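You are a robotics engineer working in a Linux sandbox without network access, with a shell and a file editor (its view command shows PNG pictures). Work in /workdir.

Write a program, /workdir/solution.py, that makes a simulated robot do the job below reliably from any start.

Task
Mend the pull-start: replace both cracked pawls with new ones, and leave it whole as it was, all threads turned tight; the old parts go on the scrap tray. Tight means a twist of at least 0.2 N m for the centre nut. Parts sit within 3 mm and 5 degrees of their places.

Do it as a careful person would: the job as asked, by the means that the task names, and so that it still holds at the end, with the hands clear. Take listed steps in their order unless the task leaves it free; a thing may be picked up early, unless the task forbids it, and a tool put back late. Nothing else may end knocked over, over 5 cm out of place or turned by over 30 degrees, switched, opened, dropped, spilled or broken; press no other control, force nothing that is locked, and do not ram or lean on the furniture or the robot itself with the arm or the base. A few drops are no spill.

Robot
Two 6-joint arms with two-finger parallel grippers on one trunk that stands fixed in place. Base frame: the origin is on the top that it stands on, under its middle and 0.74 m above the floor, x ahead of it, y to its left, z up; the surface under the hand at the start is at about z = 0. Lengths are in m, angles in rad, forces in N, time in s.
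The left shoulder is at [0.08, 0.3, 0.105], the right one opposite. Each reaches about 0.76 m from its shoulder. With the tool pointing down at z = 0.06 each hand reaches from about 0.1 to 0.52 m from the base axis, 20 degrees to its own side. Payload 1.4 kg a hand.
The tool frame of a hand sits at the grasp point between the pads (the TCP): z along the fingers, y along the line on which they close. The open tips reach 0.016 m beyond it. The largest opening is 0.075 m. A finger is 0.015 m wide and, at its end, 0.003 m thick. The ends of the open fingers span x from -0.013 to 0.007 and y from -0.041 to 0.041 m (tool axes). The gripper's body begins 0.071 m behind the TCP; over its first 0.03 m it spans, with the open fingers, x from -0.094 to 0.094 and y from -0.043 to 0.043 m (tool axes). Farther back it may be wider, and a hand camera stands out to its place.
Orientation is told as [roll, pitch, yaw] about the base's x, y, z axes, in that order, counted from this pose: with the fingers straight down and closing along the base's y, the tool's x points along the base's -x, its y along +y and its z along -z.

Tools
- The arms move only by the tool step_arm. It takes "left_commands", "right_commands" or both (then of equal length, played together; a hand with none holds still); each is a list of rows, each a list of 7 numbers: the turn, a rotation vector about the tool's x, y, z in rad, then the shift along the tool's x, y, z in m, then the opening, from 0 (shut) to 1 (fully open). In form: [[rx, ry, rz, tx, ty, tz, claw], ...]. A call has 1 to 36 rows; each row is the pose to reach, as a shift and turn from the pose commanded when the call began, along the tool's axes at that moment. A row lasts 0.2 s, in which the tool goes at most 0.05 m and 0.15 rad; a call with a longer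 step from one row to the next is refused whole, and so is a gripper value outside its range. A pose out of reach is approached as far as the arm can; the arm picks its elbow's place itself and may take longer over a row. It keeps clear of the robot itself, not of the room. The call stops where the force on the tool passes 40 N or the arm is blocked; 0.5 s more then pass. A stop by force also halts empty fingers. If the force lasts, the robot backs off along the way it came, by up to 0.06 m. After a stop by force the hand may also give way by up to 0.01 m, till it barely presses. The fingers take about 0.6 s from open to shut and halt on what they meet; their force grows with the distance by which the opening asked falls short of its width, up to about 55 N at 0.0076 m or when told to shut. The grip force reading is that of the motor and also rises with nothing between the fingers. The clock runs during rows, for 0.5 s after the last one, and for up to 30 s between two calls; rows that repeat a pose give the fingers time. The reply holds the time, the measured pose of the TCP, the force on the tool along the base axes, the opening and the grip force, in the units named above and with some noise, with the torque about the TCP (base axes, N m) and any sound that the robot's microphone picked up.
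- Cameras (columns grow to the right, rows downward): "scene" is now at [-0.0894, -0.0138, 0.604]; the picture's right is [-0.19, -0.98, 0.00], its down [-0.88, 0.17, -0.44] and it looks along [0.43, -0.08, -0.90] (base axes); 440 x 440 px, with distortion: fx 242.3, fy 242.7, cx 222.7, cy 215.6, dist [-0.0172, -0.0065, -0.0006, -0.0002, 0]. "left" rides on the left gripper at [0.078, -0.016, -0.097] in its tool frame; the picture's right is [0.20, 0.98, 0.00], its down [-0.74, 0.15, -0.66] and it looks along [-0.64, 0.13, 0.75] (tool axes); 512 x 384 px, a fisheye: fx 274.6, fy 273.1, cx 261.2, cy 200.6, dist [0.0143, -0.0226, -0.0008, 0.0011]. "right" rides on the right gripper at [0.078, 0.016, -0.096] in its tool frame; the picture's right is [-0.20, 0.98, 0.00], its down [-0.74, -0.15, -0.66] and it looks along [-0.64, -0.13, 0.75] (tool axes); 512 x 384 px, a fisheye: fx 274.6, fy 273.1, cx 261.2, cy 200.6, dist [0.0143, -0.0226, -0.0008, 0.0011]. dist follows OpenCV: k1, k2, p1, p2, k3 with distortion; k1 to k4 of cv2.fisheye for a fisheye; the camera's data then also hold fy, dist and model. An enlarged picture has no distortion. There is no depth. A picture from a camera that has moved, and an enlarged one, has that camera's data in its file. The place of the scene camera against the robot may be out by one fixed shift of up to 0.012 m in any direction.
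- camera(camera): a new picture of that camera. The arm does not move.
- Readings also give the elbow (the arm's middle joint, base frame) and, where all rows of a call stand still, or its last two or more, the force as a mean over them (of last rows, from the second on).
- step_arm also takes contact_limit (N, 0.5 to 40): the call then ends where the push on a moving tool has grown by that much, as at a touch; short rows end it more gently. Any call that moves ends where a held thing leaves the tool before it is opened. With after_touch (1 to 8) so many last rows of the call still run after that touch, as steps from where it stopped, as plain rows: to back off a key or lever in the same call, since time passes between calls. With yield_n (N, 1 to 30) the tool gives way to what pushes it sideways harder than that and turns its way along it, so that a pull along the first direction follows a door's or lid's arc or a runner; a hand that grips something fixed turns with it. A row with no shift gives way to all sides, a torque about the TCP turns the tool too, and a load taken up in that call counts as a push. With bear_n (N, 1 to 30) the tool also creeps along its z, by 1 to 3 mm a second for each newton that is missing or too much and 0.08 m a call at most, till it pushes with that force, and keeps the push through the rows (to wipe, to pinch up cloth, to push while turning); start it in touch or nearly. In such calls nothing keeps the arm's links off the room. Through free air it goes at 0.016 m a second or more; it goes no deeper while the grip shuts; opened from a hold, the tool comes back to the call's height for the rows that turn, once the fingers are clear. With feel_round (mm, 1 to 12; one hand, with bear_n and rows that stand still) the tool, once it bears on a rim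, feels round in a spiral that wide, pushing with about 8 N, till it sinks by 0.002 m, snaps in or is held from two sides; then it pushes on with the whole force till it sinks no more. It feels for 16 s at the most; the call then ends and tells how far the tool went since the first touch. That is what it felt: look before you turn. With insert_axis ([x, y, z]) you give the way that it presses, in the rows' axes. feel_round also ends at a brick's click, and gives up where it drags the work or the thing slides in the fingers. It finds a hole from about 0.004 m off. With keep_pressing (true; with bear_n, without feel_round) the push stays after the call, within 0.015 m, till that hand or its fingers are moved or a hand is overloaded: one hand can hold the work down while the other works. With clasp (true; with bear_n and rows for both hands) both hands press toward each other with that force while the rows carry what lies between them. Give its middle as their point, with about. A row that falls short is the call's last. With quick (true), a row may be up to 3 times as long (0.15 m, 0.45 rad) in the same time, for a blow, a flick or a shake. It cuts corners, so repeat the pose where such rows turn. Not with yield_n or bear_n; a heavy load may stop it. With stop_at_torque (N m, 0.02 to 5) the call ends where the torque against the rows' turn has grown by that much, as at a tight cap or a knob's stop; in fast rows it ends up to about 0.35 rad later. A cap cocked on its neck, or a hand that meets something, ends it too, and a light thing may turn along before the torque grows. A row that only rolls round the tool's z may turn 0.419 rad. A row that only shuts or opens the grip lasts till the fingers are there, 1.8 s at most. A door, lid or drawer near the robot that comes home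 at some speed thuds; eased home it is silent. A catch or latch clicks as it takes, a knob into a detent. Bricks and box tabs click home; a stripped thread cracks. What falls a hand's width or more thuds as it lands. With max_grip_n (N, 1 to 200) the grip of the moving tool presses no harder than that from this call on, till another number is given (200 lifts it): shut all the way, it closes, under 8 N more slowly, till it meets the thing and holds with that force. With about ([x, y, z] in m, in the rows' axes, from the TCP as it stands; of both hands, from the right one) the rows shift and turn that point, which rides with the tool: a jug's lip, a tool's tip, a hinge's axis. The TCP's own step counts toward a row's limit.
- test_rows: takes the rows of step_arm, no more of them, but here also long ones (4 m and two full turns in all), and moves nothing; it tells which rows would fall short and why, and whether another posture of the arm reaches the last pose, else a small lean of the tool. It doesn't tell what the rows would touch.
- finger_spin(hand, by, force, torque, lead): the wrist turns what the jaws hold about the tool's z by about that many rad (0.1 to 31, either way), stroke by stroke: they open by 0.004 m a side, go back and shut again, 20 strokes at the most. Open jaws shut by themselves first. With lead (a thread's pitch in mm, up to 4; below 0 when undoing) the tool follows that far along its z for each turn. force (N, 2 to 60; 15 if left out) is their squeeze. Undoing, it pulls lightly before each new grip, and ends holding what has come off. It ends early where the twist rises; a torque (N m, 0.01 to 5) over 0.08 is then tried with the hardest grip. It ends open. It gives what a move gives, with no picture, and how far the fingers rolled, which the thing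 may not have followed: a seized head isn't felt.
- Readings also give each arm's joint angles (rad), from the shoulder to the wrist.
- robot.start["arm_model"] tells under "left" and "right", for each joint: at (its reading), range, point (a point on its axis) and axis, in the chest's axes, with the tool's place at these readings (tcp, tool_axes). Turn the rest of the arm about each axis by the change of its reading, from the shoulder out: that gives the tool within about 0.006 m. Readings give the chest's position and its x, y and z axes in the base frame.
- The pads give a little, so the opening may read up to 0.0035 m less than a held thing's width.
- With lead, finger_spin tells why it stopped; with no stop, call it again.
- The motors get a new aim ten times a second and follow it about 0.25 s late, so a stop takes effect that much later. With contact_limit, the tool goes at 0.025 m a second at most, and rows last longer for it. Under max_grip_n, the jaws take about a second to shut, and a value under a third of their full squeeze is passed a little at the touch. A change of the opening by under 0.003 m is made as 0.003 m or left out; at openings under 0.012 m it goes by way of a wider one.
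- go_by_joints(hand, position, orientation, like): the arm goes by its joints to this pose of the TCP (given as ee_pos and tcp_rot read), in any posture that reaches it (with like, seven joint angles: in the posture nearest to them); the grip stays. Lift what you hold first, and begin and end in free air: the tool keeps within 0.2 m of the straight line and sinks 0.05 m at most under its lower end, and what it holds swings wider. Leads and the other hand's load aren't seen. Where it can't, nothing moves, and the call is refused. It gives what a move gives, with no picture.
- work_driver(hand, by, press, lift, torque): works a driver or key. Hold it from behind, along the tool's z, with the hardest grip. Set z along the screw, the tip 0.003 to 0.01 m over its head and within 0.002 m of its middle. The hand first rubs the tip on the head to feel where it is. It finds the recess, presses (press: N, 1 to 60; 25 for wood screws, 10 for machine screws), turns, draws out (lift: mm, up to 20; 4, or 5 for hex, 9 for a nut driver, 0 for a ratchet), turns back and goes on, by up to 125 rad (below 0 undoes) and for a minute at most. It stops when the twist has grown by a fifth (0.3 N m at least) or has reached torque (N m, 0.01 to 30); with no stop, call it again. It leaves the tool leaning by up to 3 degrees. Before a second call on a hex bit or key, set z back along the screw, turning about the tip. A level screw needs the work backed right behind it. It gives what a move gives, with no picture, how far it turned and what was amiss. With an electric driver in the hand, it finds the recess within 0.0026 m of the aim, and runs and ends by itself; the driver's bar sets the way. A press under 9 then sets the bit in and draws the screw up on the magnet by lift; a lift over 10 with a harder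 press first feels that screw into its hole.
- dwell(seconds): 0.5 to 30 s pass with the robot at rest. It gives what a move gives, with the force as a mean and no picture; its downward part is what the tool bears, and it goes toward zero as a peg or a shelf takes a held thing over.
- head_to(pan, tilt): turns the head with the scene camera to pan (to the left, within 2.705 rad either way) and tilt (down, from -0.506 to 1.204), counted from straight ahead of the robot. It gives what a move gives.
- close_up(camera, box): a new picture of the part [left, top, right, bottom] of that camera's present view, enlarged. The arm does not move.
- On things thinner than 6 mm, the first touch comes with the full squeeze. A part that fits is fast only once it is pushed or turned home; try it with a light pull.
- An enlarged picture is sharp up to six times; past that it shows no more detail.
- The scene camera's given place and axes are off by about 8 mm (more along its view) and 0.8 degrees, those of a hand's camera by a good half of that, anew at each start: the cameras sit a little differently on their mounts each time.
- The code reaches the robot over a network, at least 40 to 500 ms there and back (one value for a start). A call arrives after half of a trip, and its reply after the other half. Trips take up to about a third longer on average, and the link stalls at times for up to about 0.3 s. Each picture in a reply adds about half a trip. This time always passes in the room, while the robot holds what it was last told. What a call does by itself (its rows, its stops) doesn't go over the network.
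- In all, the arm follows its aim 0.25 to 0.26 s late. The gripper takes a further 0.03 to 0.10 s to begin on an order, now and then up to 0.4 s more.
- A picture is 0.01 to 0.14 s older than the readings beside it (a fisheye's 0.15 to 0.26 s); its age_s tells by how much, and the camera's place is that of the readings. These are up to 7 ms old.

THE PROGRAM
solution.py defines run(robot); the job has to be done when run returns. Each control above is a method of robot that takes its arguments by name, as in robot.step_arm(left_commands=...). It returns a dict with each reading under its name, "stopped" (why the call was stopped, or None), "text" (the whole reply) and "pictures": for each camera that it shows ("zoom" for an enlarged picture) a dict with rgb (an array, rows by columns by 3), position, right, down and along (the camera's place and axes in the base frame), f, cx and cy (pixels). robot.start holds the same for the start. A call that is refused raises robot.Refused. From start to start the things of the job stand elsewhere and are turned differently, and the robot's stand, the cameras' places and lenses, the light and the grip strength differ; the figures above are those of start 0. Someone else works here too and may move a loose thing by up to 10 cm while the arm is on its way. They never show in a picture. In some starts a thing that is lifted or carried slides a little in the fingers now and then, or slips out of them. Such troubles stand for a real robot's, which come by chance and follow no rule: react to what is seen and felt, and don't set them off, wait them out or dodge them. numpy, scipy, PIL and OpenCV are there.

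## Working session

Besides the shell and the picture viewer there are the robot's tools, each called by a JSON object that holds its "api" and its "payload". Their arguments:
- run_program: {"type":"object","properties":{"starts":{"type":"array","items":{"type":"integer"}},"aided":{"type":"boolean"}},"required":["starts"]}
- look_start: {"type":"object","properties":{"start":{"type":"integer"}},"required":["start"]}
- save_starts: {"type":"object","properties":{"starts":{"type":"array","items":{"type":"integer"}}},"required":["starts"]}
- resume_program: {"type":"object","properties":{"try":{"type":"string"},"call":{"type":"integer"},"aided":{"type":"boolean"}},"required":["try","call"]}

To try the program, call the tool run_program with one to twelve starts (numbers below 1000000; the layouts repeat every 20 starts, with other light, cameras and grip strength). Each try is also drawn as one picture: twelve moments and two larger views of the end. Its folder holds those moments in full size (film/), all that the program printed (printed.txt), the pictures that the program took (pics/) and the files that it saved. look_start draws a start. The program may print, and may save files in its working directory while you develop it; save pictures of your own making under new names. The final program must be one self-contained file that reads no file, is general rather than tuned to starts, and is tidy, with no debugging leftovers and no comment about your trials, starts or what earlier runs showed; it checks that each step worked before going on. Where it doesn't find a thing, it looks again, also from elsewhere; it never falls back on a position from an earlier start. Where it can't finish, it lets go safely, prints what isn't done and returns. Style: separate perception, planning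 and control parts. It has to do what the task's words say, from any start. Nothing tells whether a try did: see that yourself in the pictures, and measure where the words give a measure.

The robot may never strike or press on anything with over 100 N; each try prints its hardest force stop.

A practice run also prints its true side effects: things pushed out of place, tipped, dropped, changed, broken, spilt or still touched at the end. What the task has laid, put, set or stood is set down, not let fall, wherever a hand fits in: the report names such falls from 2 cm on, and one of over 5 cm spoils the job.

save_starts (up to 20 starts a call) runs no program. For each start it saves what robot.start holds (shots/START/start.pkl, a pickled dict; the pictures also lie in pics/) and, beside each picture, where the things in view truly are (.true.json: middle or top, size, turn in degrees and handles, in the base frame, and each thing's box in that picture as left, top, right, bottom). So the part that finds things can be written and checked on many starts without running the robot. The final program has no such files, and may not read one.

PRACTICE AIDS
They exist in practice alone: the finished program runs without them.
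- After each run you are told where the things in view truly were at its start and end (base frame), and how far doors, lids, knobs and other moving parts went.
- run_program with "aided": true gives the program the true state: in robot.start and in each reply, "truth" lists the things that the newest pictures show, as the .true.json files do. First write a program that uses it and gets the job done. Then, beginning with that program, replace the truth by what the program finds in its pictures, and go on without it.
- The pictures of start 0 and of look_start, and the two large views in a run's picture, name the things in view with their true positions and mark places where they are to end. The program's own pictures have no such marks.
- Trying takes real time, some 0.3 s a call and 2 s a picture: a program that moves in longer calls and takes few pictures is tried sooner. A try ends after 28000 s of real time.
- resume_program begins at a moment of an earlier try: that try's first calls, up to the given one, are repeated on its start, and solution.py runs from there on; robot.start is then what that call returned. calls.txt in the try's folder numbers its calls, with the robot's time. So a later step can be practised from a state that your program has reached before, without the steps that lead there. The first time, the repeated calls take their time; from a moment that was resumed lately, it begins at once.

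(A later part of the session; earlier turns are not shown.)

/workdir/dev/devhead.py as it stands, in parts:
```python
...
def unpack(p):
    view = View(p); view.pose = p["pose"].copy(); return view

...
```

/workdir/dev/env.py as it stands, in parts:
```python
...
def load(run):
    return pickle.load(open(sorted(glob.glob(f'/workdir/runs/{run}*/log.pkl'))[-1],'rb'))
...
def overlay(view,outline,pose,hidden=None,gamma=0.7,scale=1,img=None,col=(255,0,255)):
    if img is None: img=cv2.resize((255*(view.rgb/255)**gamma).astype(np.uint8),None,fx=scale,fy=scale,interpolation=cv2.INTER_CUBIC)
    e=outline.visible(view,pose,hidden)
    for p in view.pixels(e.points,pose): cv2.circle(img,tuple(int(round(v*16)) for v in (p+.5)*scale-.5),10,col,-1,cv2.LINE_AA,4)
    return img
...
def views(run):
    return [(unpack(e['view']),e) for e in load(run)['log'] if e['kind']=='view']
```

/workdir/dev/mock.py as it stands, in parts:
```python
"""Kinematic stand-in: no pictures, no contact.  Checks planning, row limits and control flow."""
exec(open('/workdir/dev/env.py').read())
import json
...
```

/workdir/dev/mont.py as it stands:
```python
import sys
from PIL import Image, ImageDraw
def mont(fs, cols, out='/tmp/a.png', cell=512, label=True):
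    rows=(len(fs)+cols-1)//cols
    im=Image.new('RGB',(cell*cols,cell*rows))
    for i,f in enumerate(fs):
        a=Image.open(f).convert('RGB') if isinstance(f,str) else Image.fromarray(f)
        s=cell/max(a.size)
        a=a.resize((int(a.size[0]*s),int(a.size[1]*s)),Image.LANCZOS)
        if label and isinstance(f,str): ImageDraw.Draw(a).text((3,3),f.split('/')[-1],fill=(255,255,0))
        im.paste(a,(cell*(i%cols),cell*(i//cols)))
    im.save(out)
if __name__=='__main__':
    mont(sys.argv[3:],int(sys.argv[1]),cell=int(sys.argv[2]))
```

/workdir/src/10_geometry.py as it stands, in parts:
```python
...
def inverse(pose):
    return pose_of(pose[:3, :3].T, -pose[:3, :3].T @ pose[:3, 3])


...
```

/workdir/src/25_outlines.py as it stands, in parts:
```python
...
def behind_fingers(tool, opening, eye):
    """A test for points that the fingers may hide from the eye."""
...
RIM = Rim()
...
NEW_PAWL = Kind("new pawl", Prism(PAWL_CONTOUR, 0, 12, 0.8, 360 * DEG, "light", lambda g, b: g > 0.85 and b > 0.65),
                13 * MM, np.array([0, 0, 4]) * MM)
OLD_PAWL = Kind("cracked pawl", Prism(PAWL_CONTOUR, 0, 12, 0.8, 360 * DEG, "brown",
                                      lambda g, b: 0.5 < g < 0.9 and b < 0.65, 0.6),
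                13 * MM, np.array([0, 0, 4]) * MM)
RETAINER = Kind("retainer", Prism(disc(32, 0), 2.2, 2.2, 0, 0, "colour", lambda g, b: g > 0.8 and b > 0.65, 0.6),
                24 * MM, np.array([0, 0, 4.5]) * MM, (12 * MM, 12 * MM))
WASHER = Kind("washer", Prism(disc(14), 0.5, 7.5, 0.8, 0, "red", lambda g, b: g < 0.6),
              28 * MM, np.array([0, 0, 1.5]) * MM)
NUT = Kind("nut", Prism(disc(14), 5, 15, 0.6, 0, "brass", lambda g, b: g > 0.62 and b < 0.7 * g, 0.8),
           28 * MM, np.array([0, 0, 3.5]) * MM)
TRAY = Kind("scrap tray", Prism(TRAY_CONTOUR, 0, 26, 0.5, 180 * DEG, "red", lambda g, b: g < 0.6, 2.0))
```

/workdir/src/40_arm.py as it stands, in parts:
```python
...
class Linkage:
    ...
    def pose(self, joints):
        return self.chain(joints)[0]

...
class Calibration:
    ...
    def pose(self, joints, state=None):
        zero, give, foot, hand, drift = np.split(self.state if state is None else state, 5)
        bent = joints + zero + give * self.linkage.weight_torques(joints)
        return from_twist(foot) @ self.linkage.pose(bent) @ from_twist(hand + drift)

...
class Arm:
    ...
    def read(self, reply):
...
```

```bash
cd /workdir && for s in 15 7 0; do echo "--- $s"; cat runs/008_start$s/notes.txt | grep -v '^rim'| cut -c1-220; done
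```

```text
--- 15
== STEP 0 stock call 0 t 0 12:15:23
head scrap tray [  0.86   0.48 -27.1  344.   -99.7    3.52] 0.73
head new pawl [ -22.84  -28.44 -165.9   222.33 -124.61    7.89] 0.99
head new pawl [-17.63  -9.36 114.09 136.05 -28.86   1.1 ] 0.7
== STEP 1 r0 call 8 t 5.5 12:15:38
leg new pawl right 0.27 True [  0.   0. 180.] [180.   252.19 -29.61  11.  ]
fingers right [ 0.15  0.09 -0.32 -6.91  1.83  2.36] 0.79
fingers right [ 0.01 -0.09  0.04 -0.07  0.12 -0.04] 0.71
fingers right [-0.03  0.01 -0.03 -0.   -0.01  0.1 ] 0.89
fingers right [ 0.26 -0.04  0.26 -0.21  0.16 -0.04] 0.8
locate new pawl [-12.57  17.47   1.36   3.33  -2.     4.32] 0.87
   home 1 [-0.17 -0.28  0.06 -0.56 -0.56 -0.48]
grip new pawl 12.1 [-0.18 -0.27  0.01 -0.4  -0.43 -0.48]
held new pawl 1 [ 0.28  0.15  0.1   1.05 -0.03  1.6 ] 1.0
down new pawl 2.9 [-1.8 -0.5  1.1]
locate new pawl [ 1.96 -0.01 -0.13 -0.81  1.06  1.39] 0.91
== STEP 2 r1 call 40 t 49.9 12:17:01
leg new pawl right 0.29 True [0. 0. 0.] [ 60.   222.24 -74.65  11.  ]
locate new pawl [  13.42   22.49 -176.58    1.27    3.5     3.44] 0.93
leg new pawl right 0.29 True [  0.   0. 180.] [-120.    222.24  -74.65   11.  ]
locate new pawl [-0.03  0.06 -0.07 -0.22  0.19 -0.2 ] 0.88
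   home 1 [-0.05 -0.06 -0.03 -0.52 -0.33 -0.06]
grip new pawl 12.1 [-0.05 -0.01 -0.02 -0.24 -0.38  0.03]
held new pawl 1 [ 0.31 -0.3   0.21 -0.1  -0.08  0.51] 0.86
down new pawl 3.9 [0.7 1.  2.9]
locate new pawl [ 0.19  0.18 -0.04 -0.33  0.63  2.15] 0.96
== STEP 3 tray call 58 t 76.4 12:17:46
locate scrap tray [-0.3  -1.03 -0.28 -6.34  2.55  1.88] 0.82
== END call 63 t 86.3 12:17:59
--- 7
== STEP 0 stock call 0 t 0 12:15:24
head scrap tray [ -0.94   1.05 -64.84 362.77 -90.     4.32] 0.98
head new pawl [ -28.12   16.51  167.39  132.92 -102.65   10.13] 1.0
head new pawl [-13.36  15.48   9.61 182.84 -63.65   4.2 ] 0.95
== STEP 1 r0 call 8 t 5.2 12:15:35
leg new pawl left 0.25 True [  0.   0. 180.] [ 60.   239.8  -36.92  11.  ]
fingers left [ 0.07  0.04 -0.05  3.21  0.35  0.33] 0.97
fingers left [-0.13 -0.17 -0.19 -0.07  0.04 -0.06] 0.88
locate new pawl [-13.06   5.16  -0.25   0.06  -1.79  -0.91] 0.91
   home 4 [ 0.15 -0.18 -0.06  0.09  0.67 -0.1 ]
grip new pawl 12.2 [ 0.14 -0.17 -0.05  0.17  0.54 -0.08]
held new pawl 1 [ 0.18 -3.32 -0.31  0.69  0.3   1.22] 0.87
down new pawl 4.1 [-1.1  2.4  0.9]
locate new pawl [-1.97  0.   -0.28 -1.89 -1.36 -2.12] 0.99
== STEP 2 r1 call 38 t 46.9 12:16:54
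leg new pawl left 0.27 True [0. 0. 0.] [  0.   239.8  -36.92  11.  ]
locate new pawl [  7.75 -13.94   0.75   5.35   5.11  -1.64] 0.82
   home 4 [-0.36 -0.13 -0.01 -0.24  0.97  6.41]
grip new pawl 12.6 [-0.22 -0.14 -0.15 -1.21 -0.4   6.43]
held new pawl 8 [-1.13  1.13 -0.62 -0.1   1.47  1.87] 0.71
down new pawl -5.4 [-1.9  3.6 -0.4]
locate new pawl [  0.41  -0.12  -0.39 -10.09  -2.54   1.14] 1.0
== STEP 3 tray call 57 t 67.8 12:17:40
fingers right [ 0.05  0.16 -0.04 -6.37 -2.07  8.79] 0.9
fingers right [ 0.16  0.16  0.01 -0.15  0.13 -0.15] 0.77
locate scrap tray [ 1.49  0.03  0.4  -0.23  3.33 -1.54] 0.68
== END call 75 t 94.8 12:18:24
--- 0
== STEP 0 stock call 0 t 0 12:14:53
head scrap tray [   0.08   -0.     78.08  409.53 -107.33   10.93] 0.67
head scrap tray [   0.     -0.02   -2.15  276.44 -310.85    0.02] 0.0
head scrap tray [  -0.01   -0.02   -0.86  354.96 -310.92    0.03] 0.0
head scrap tray [   0.      0.     -0.36  414.44 -310.49    0.  ] 0.0
head scrap tray [  0.06  -0.04 -89.89 287.05 -39.92  10.96] 0.0
head scrap tray [  -0.17   -0.22   -0.15  278.19 -306.91    0.18] 0.0
head scrap tray [ -0.     0.     7.33 274.32 -25.47  11.  ] 0.0
head scrap tray [  0.02  -0.07 -90.36  96.66 -36.34   0.1 ] 0.0
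head scrap tray [  -0.11   -0.26  -90.46   96.2  -104.69    0.15] 0.0
head scrap tray [  0.84   0.6  -29.2  262.53 101.71  40.64] 0.0
head scrap tray [  2.3    1.09  76.12 422.18 -47.17  10.56] 0.3
head scrap tray [ -0.01  -0.     0.74 280.79 222.01  11.01] 0.0
head scrap tray [ -0.02  -0.     3.17 237.39 -26.82  11.  ] 0.0
head scrap tray [ -0.27  -0.19  15.83 423.96  57.87  10.96] 0.0
head scrap tray [  1.     3.06 -20.25 258.18  94.46  40.43] 0.0
head scrap tray [  0.01  -0.01  66.51 161.63 155.23  11.  ] 0.0
head scrap tray [  0.07  -0.05 -90.34  96.85  -3.93   0.12] 0.0
head scrap tray [ -0.     0.     9.99 269.32 -27.72  11.  ] 0.0
head scrap tray [ -0.01  -0.01 -66.91 159.49  39.29  11.02] 0.0
head scrap tray [  0.02  -0.   -10.32 296.18 223.54  10.98] 0.0
head scrap tray [  0.03  -0.04  58.74 507.99 237.02   0.05] 0.0
head scrap tray [  0.02  -0.01  -9.43 279.16 226.24  10.98] 0.0
head scrap tray [  0.65   0.47 -90.11  98.36 246.45   0.14] 0.0
head new pawl [  0.8   -0.81 -98.85 176.48 -62.23  10.68] 0.74
head new pawl [-44.26 -14.8  127.6  262.38 -34.26  11.8 ] 0.87
head scrap tray [   2.63    1.97   78.14  408.4  -107.19   10.46] 0.97
head new pawl [  0.88  -0.94 -99.17 176.85 -62.61  10.65] 0.87
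head new pawl [ 40.89  75.04 128.31 259.68 -37.67   6.4 ] 0.95
== STEP 1 r0 call 37 t 18.6 12:15:44
leg new pawl right 0.27 True [  0.   0. 180.] [180.   212.15 -54.3   11.  ]
fingers right [-0.11  0.1   0.08  0.39  1.58  1.58] 0.8
fingers right [ 0.21  0.24 -0.11 -0.09  0.1   0.05] 0.82
locate new pawl [-0.83  0.23 -0.19 -0.16 -0.39  3.98] 0.99
   home 2 [-0.11  0.08  0.19  0.22  0.41 -0.28]
grip new pawl 12.2 [-0.07  0.09  0.32  0.29 -0.5  -0.09]
held new pawl 1 [ 0.55 -0.06  0.1   0.17 -0.07  0.37] 0.98
down new pawl 4.3 [ 0.7 -0.2  3.3]
locate new pawl [ 2.42  0.08 -0.16 -1.09  2.11  0.9 ] 0.86
== STEP 2 r1 call 65 t 61.1 12:17:06
leg new pawl right 0.27 True [0. 0. 0.] [  0.   287.24 -39.76  11.  ]
locate new pawl [-64.7    7.9  -10.19   3.64   5.28   2.74] 1.0
   home 2 [-0.16  0.01  0.18  0.74  0.16  0.18]
grip new pawl 12.2 [-0.16  0.02  0.27  0.89  0.19  0.39]
held new pawl 1 [ 0.08  0.3  -0.07  0.46  0.13  0.18] 1.0
down new pawl 2.4 [-1.3 -1.6  1.1]
locate new pawl [-0.67 -0.6  -0.05  1.65 -1.94  1.83] 0.96
== STEP 3 tray call 81 t 88.9 12:17:55
locate scrap tray [-2.99  0.15  0.15 -0.15  1.49 -0.17] 0.93
== END call 86 t 98.8 12:18:10
```

View /workdir/runs/008_start2/film.png

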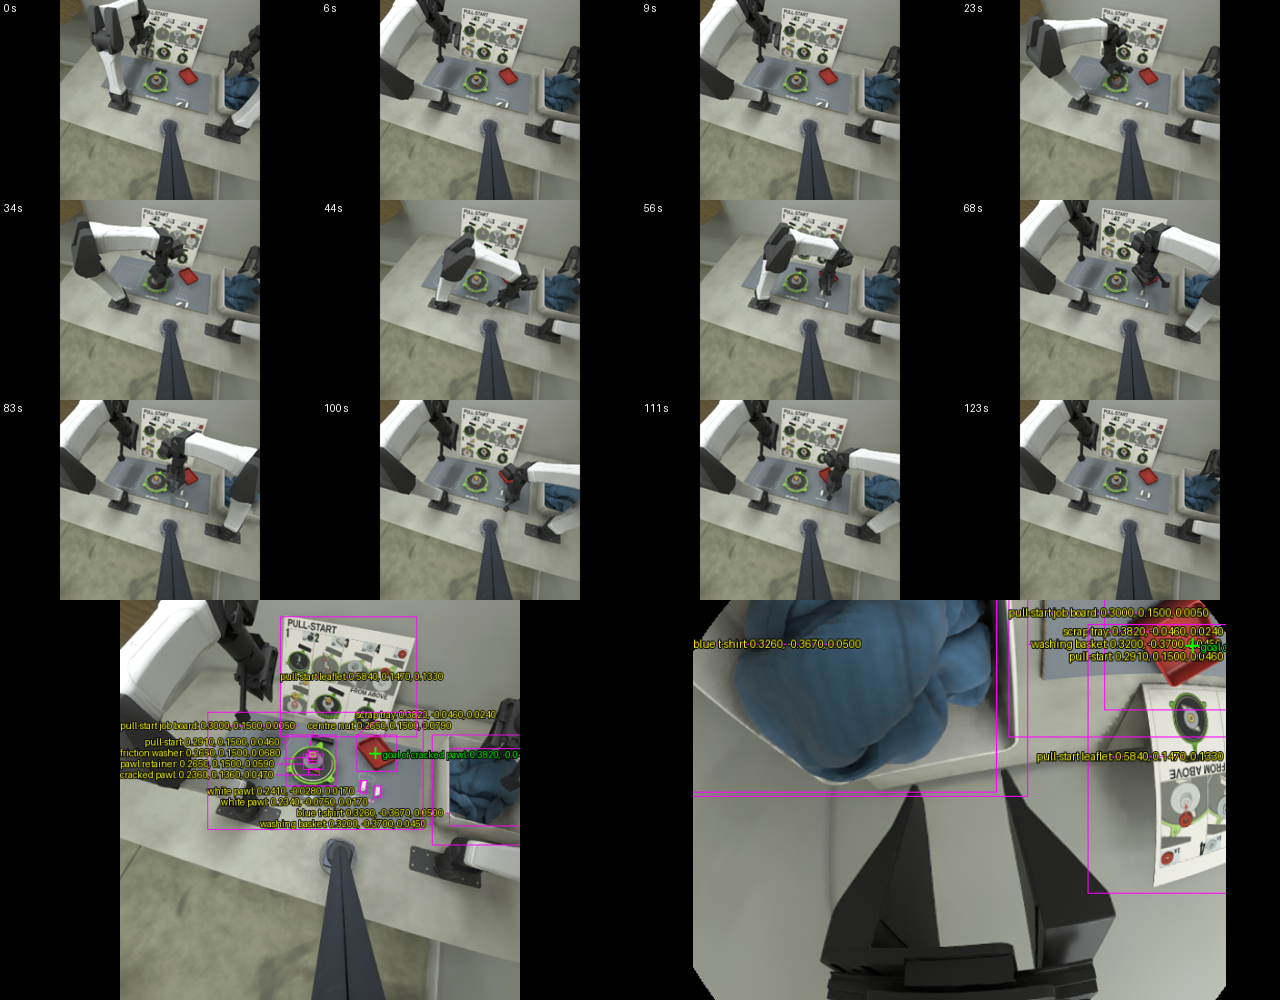

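```bash
cd /workdir && cat > dev/fits.py <<'EOF'
exec(open('/workdir/dev/env.py').read())
KINDS={k.name:k for k in (NEW_PAWL,OLD_PAWL,RETAINER,WASHER,NUT,TRAY)}
def fits(run):
    """(zoom view, whole view, whole entry, fit entry) for each logged fit"""
    out=[]; whole=zoom=None
    for e in load(run)['log']:
        if e['kind']=='view':
            if 'joints' in e: whole=e
            else: zoom=e
        elif e['kind']=='fit': out.append((unpack(zoom['view']),unpack(whole['view']),whole,e))
    return out
def hid_of(w,we): return behind_fingers(w.pose@inverse(we['mount']),we['opening'],w.pose[:3,3])
def label(img,t):
    cv2.putText(img,t,(4,16),cv2.FONT_HERSHEY_SIMPLEX,0.55,(255,255,0),1,cv2.LINE_AA); return img
EOF
cat > /tmp/t.py <<'EOF'
exec(open('/workdir/dev/fits.py').read())
ims=[]
for s in (2,9,15,7,0):
    for z,w,we,e in fits(f'008_start{s}'):
        if e['name']!='new pawl': continue
        ims.append(label(overlay(z,KINDS[e['name']].outline,e['pose'],hid_of(w,we),gamma=1),f"{len(ims)} s{s} {e['what']} {e['support']:.2f}"))
print(len(ims), ims[0].shape)
mont(ims[:16],4,cell=400); mont(ims[16:32],4,out='/tmp/b.png',cell=400)
EOF
python3 /tmp/t.py
```

```text
31 (512, 512, 3)
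```

View /tmp/a.png

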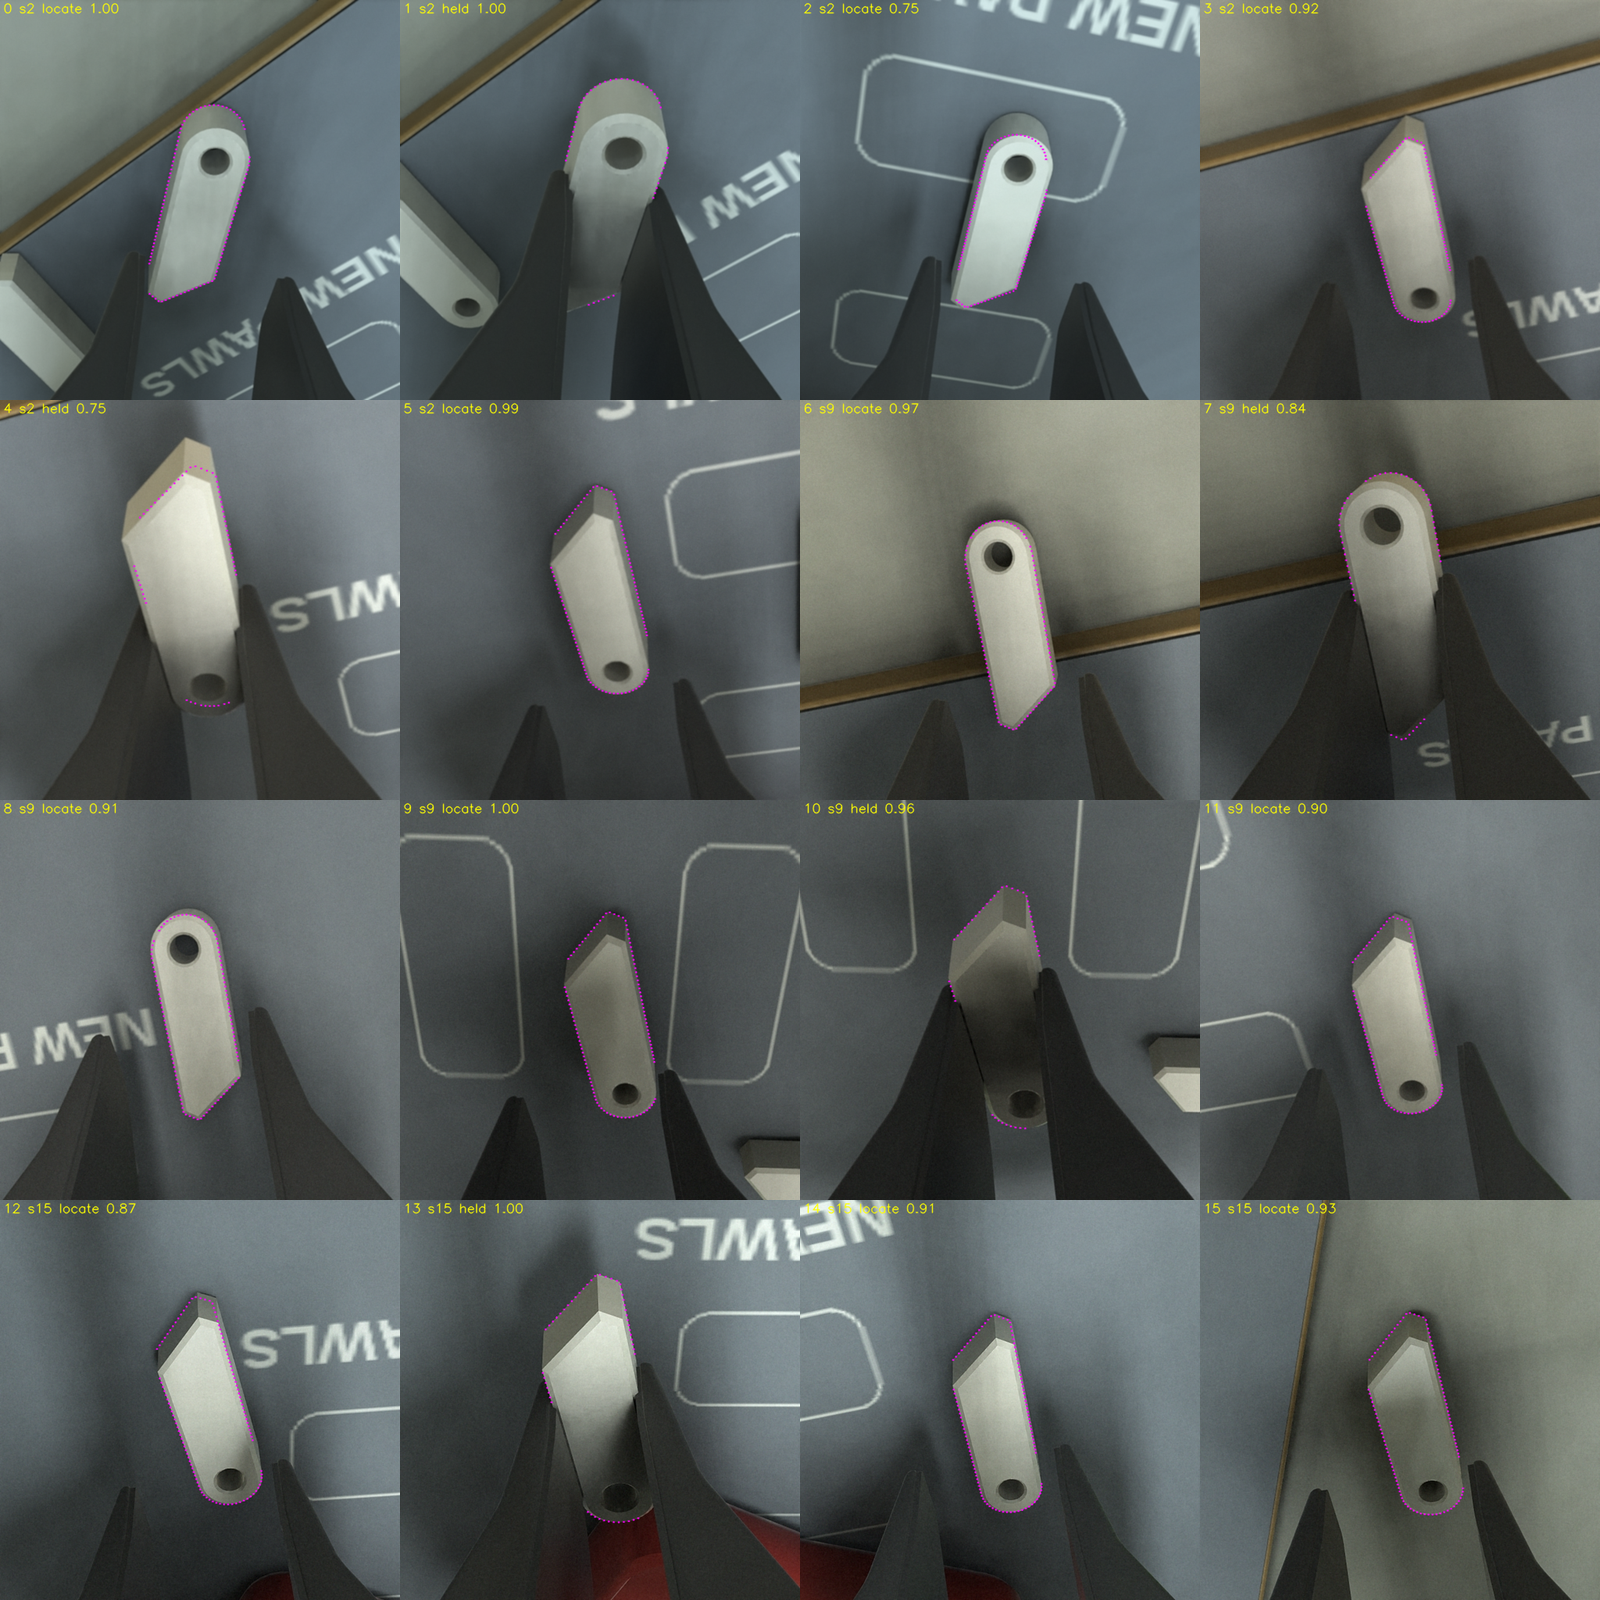

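View /tmp/b.png

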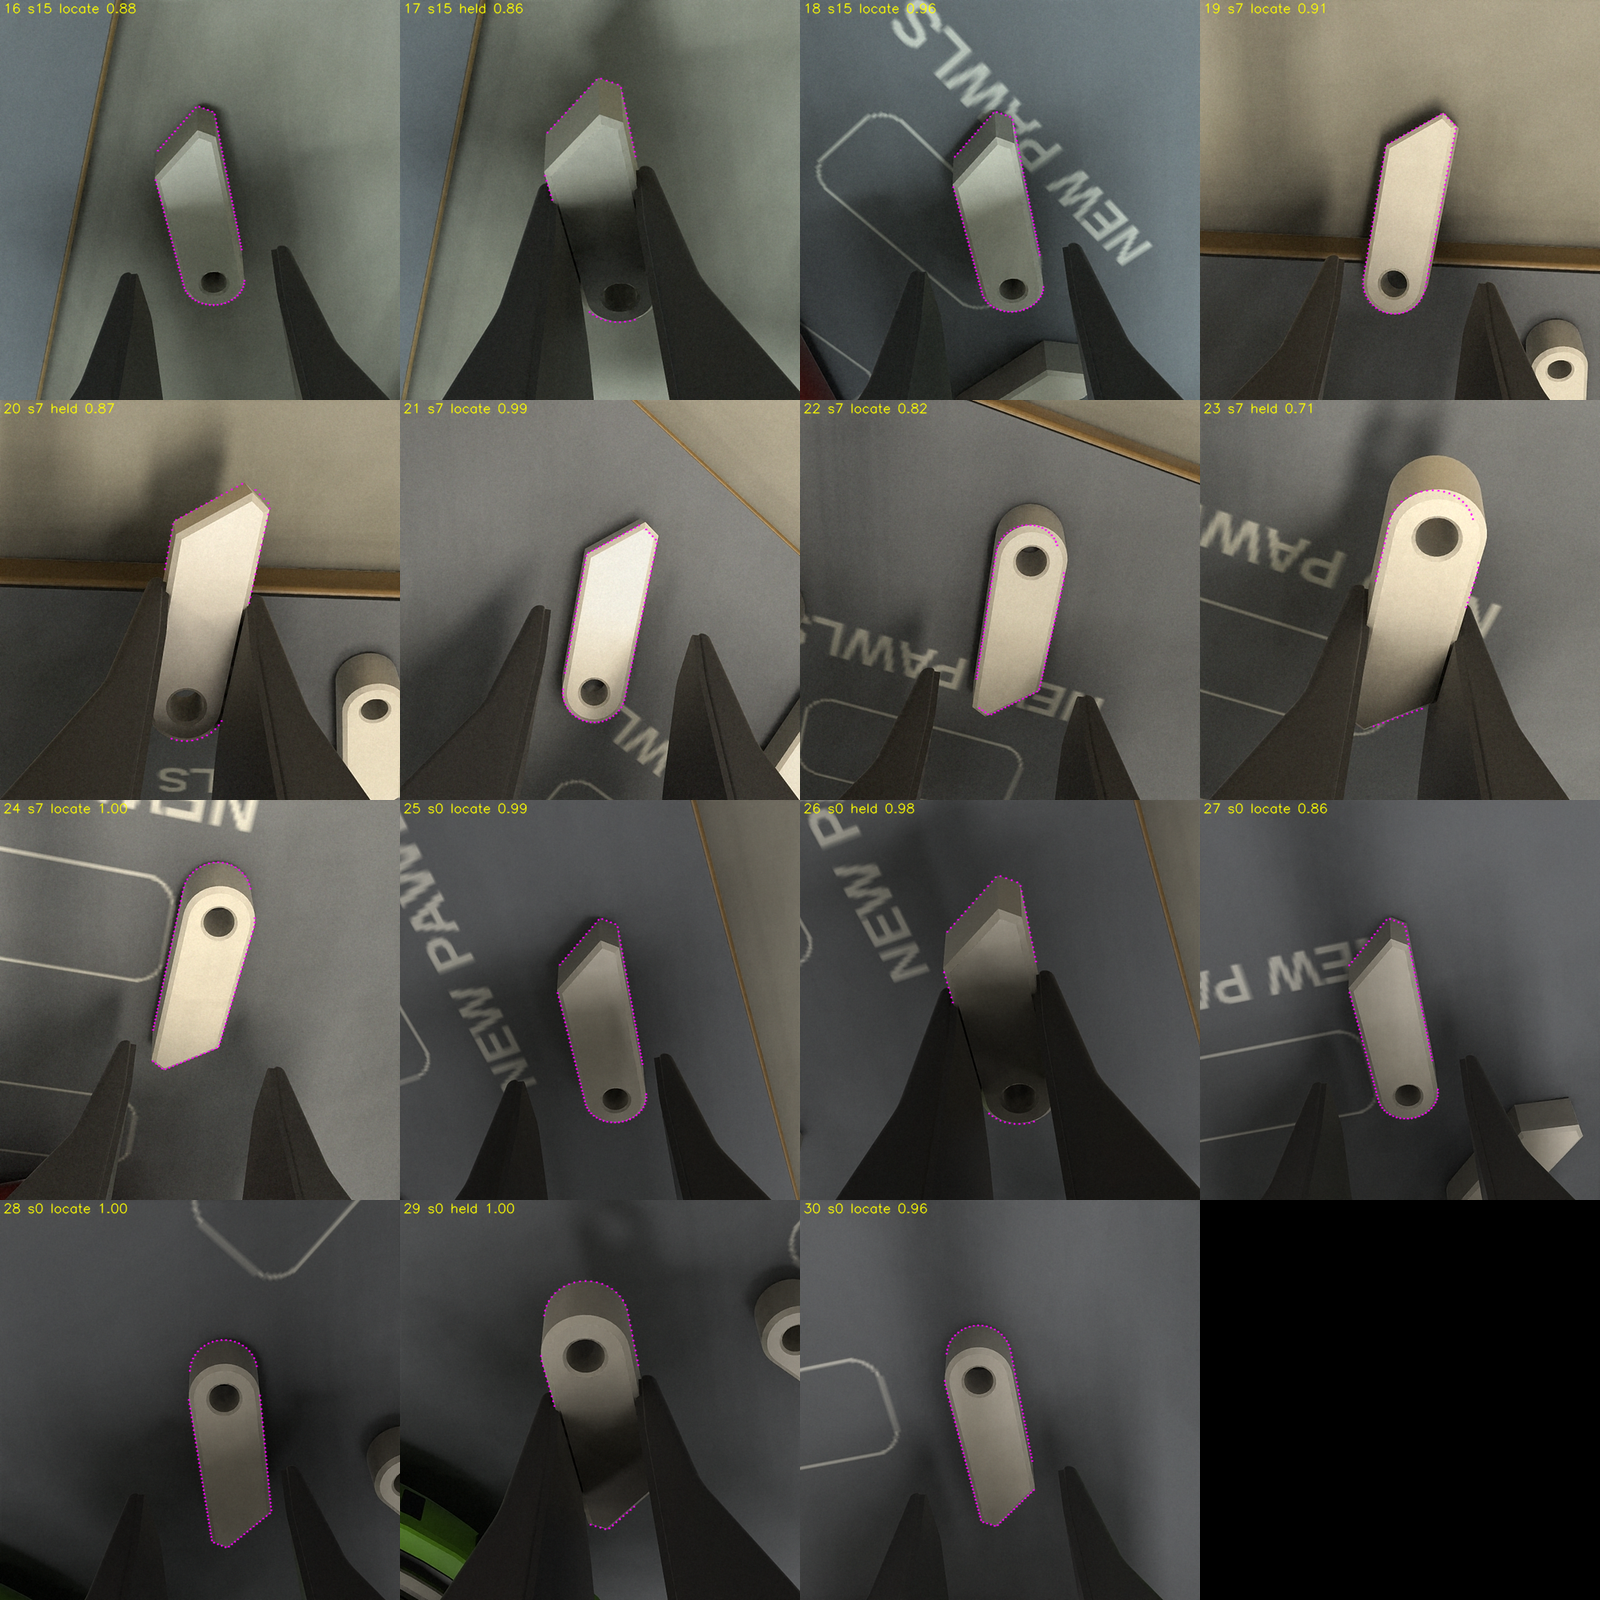

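```bash
cd /workdir && cat > /tmp/t.py <<'EOF'
exec(open('/workdir/dev/fits.py').read())
ims=[]
for s in (2,9):
    L=load(f'008_start{s}')['log']; H=[e['housing'] for e in L if e['kind']=='fit'][0]
    for v,e in views(f'008_start{s}'):
        if 'joints' in e and e['name']=='right' and len(ims)<(5 if s==2 else 8): ims.append(label(overlay(v,RIM,H,hid_of(v,e),gamma=0.8),f"{len(ims)} s{s} {e['seen']}"))
for s in (2,15,7,0):
    for z,w,we,e in fits(f'008_start{s}'):
        if e['name']=='scrap tray': ims.append(label(overlay(z,TRAY.outline,e['pose'],hid_of(w,we),gamma=0.8),f"s{s} {e['support']:.2f}"))
mont(ims,4,cell=450)
EOF
python3 /tmp/t.py
```

```text
(no output)
```

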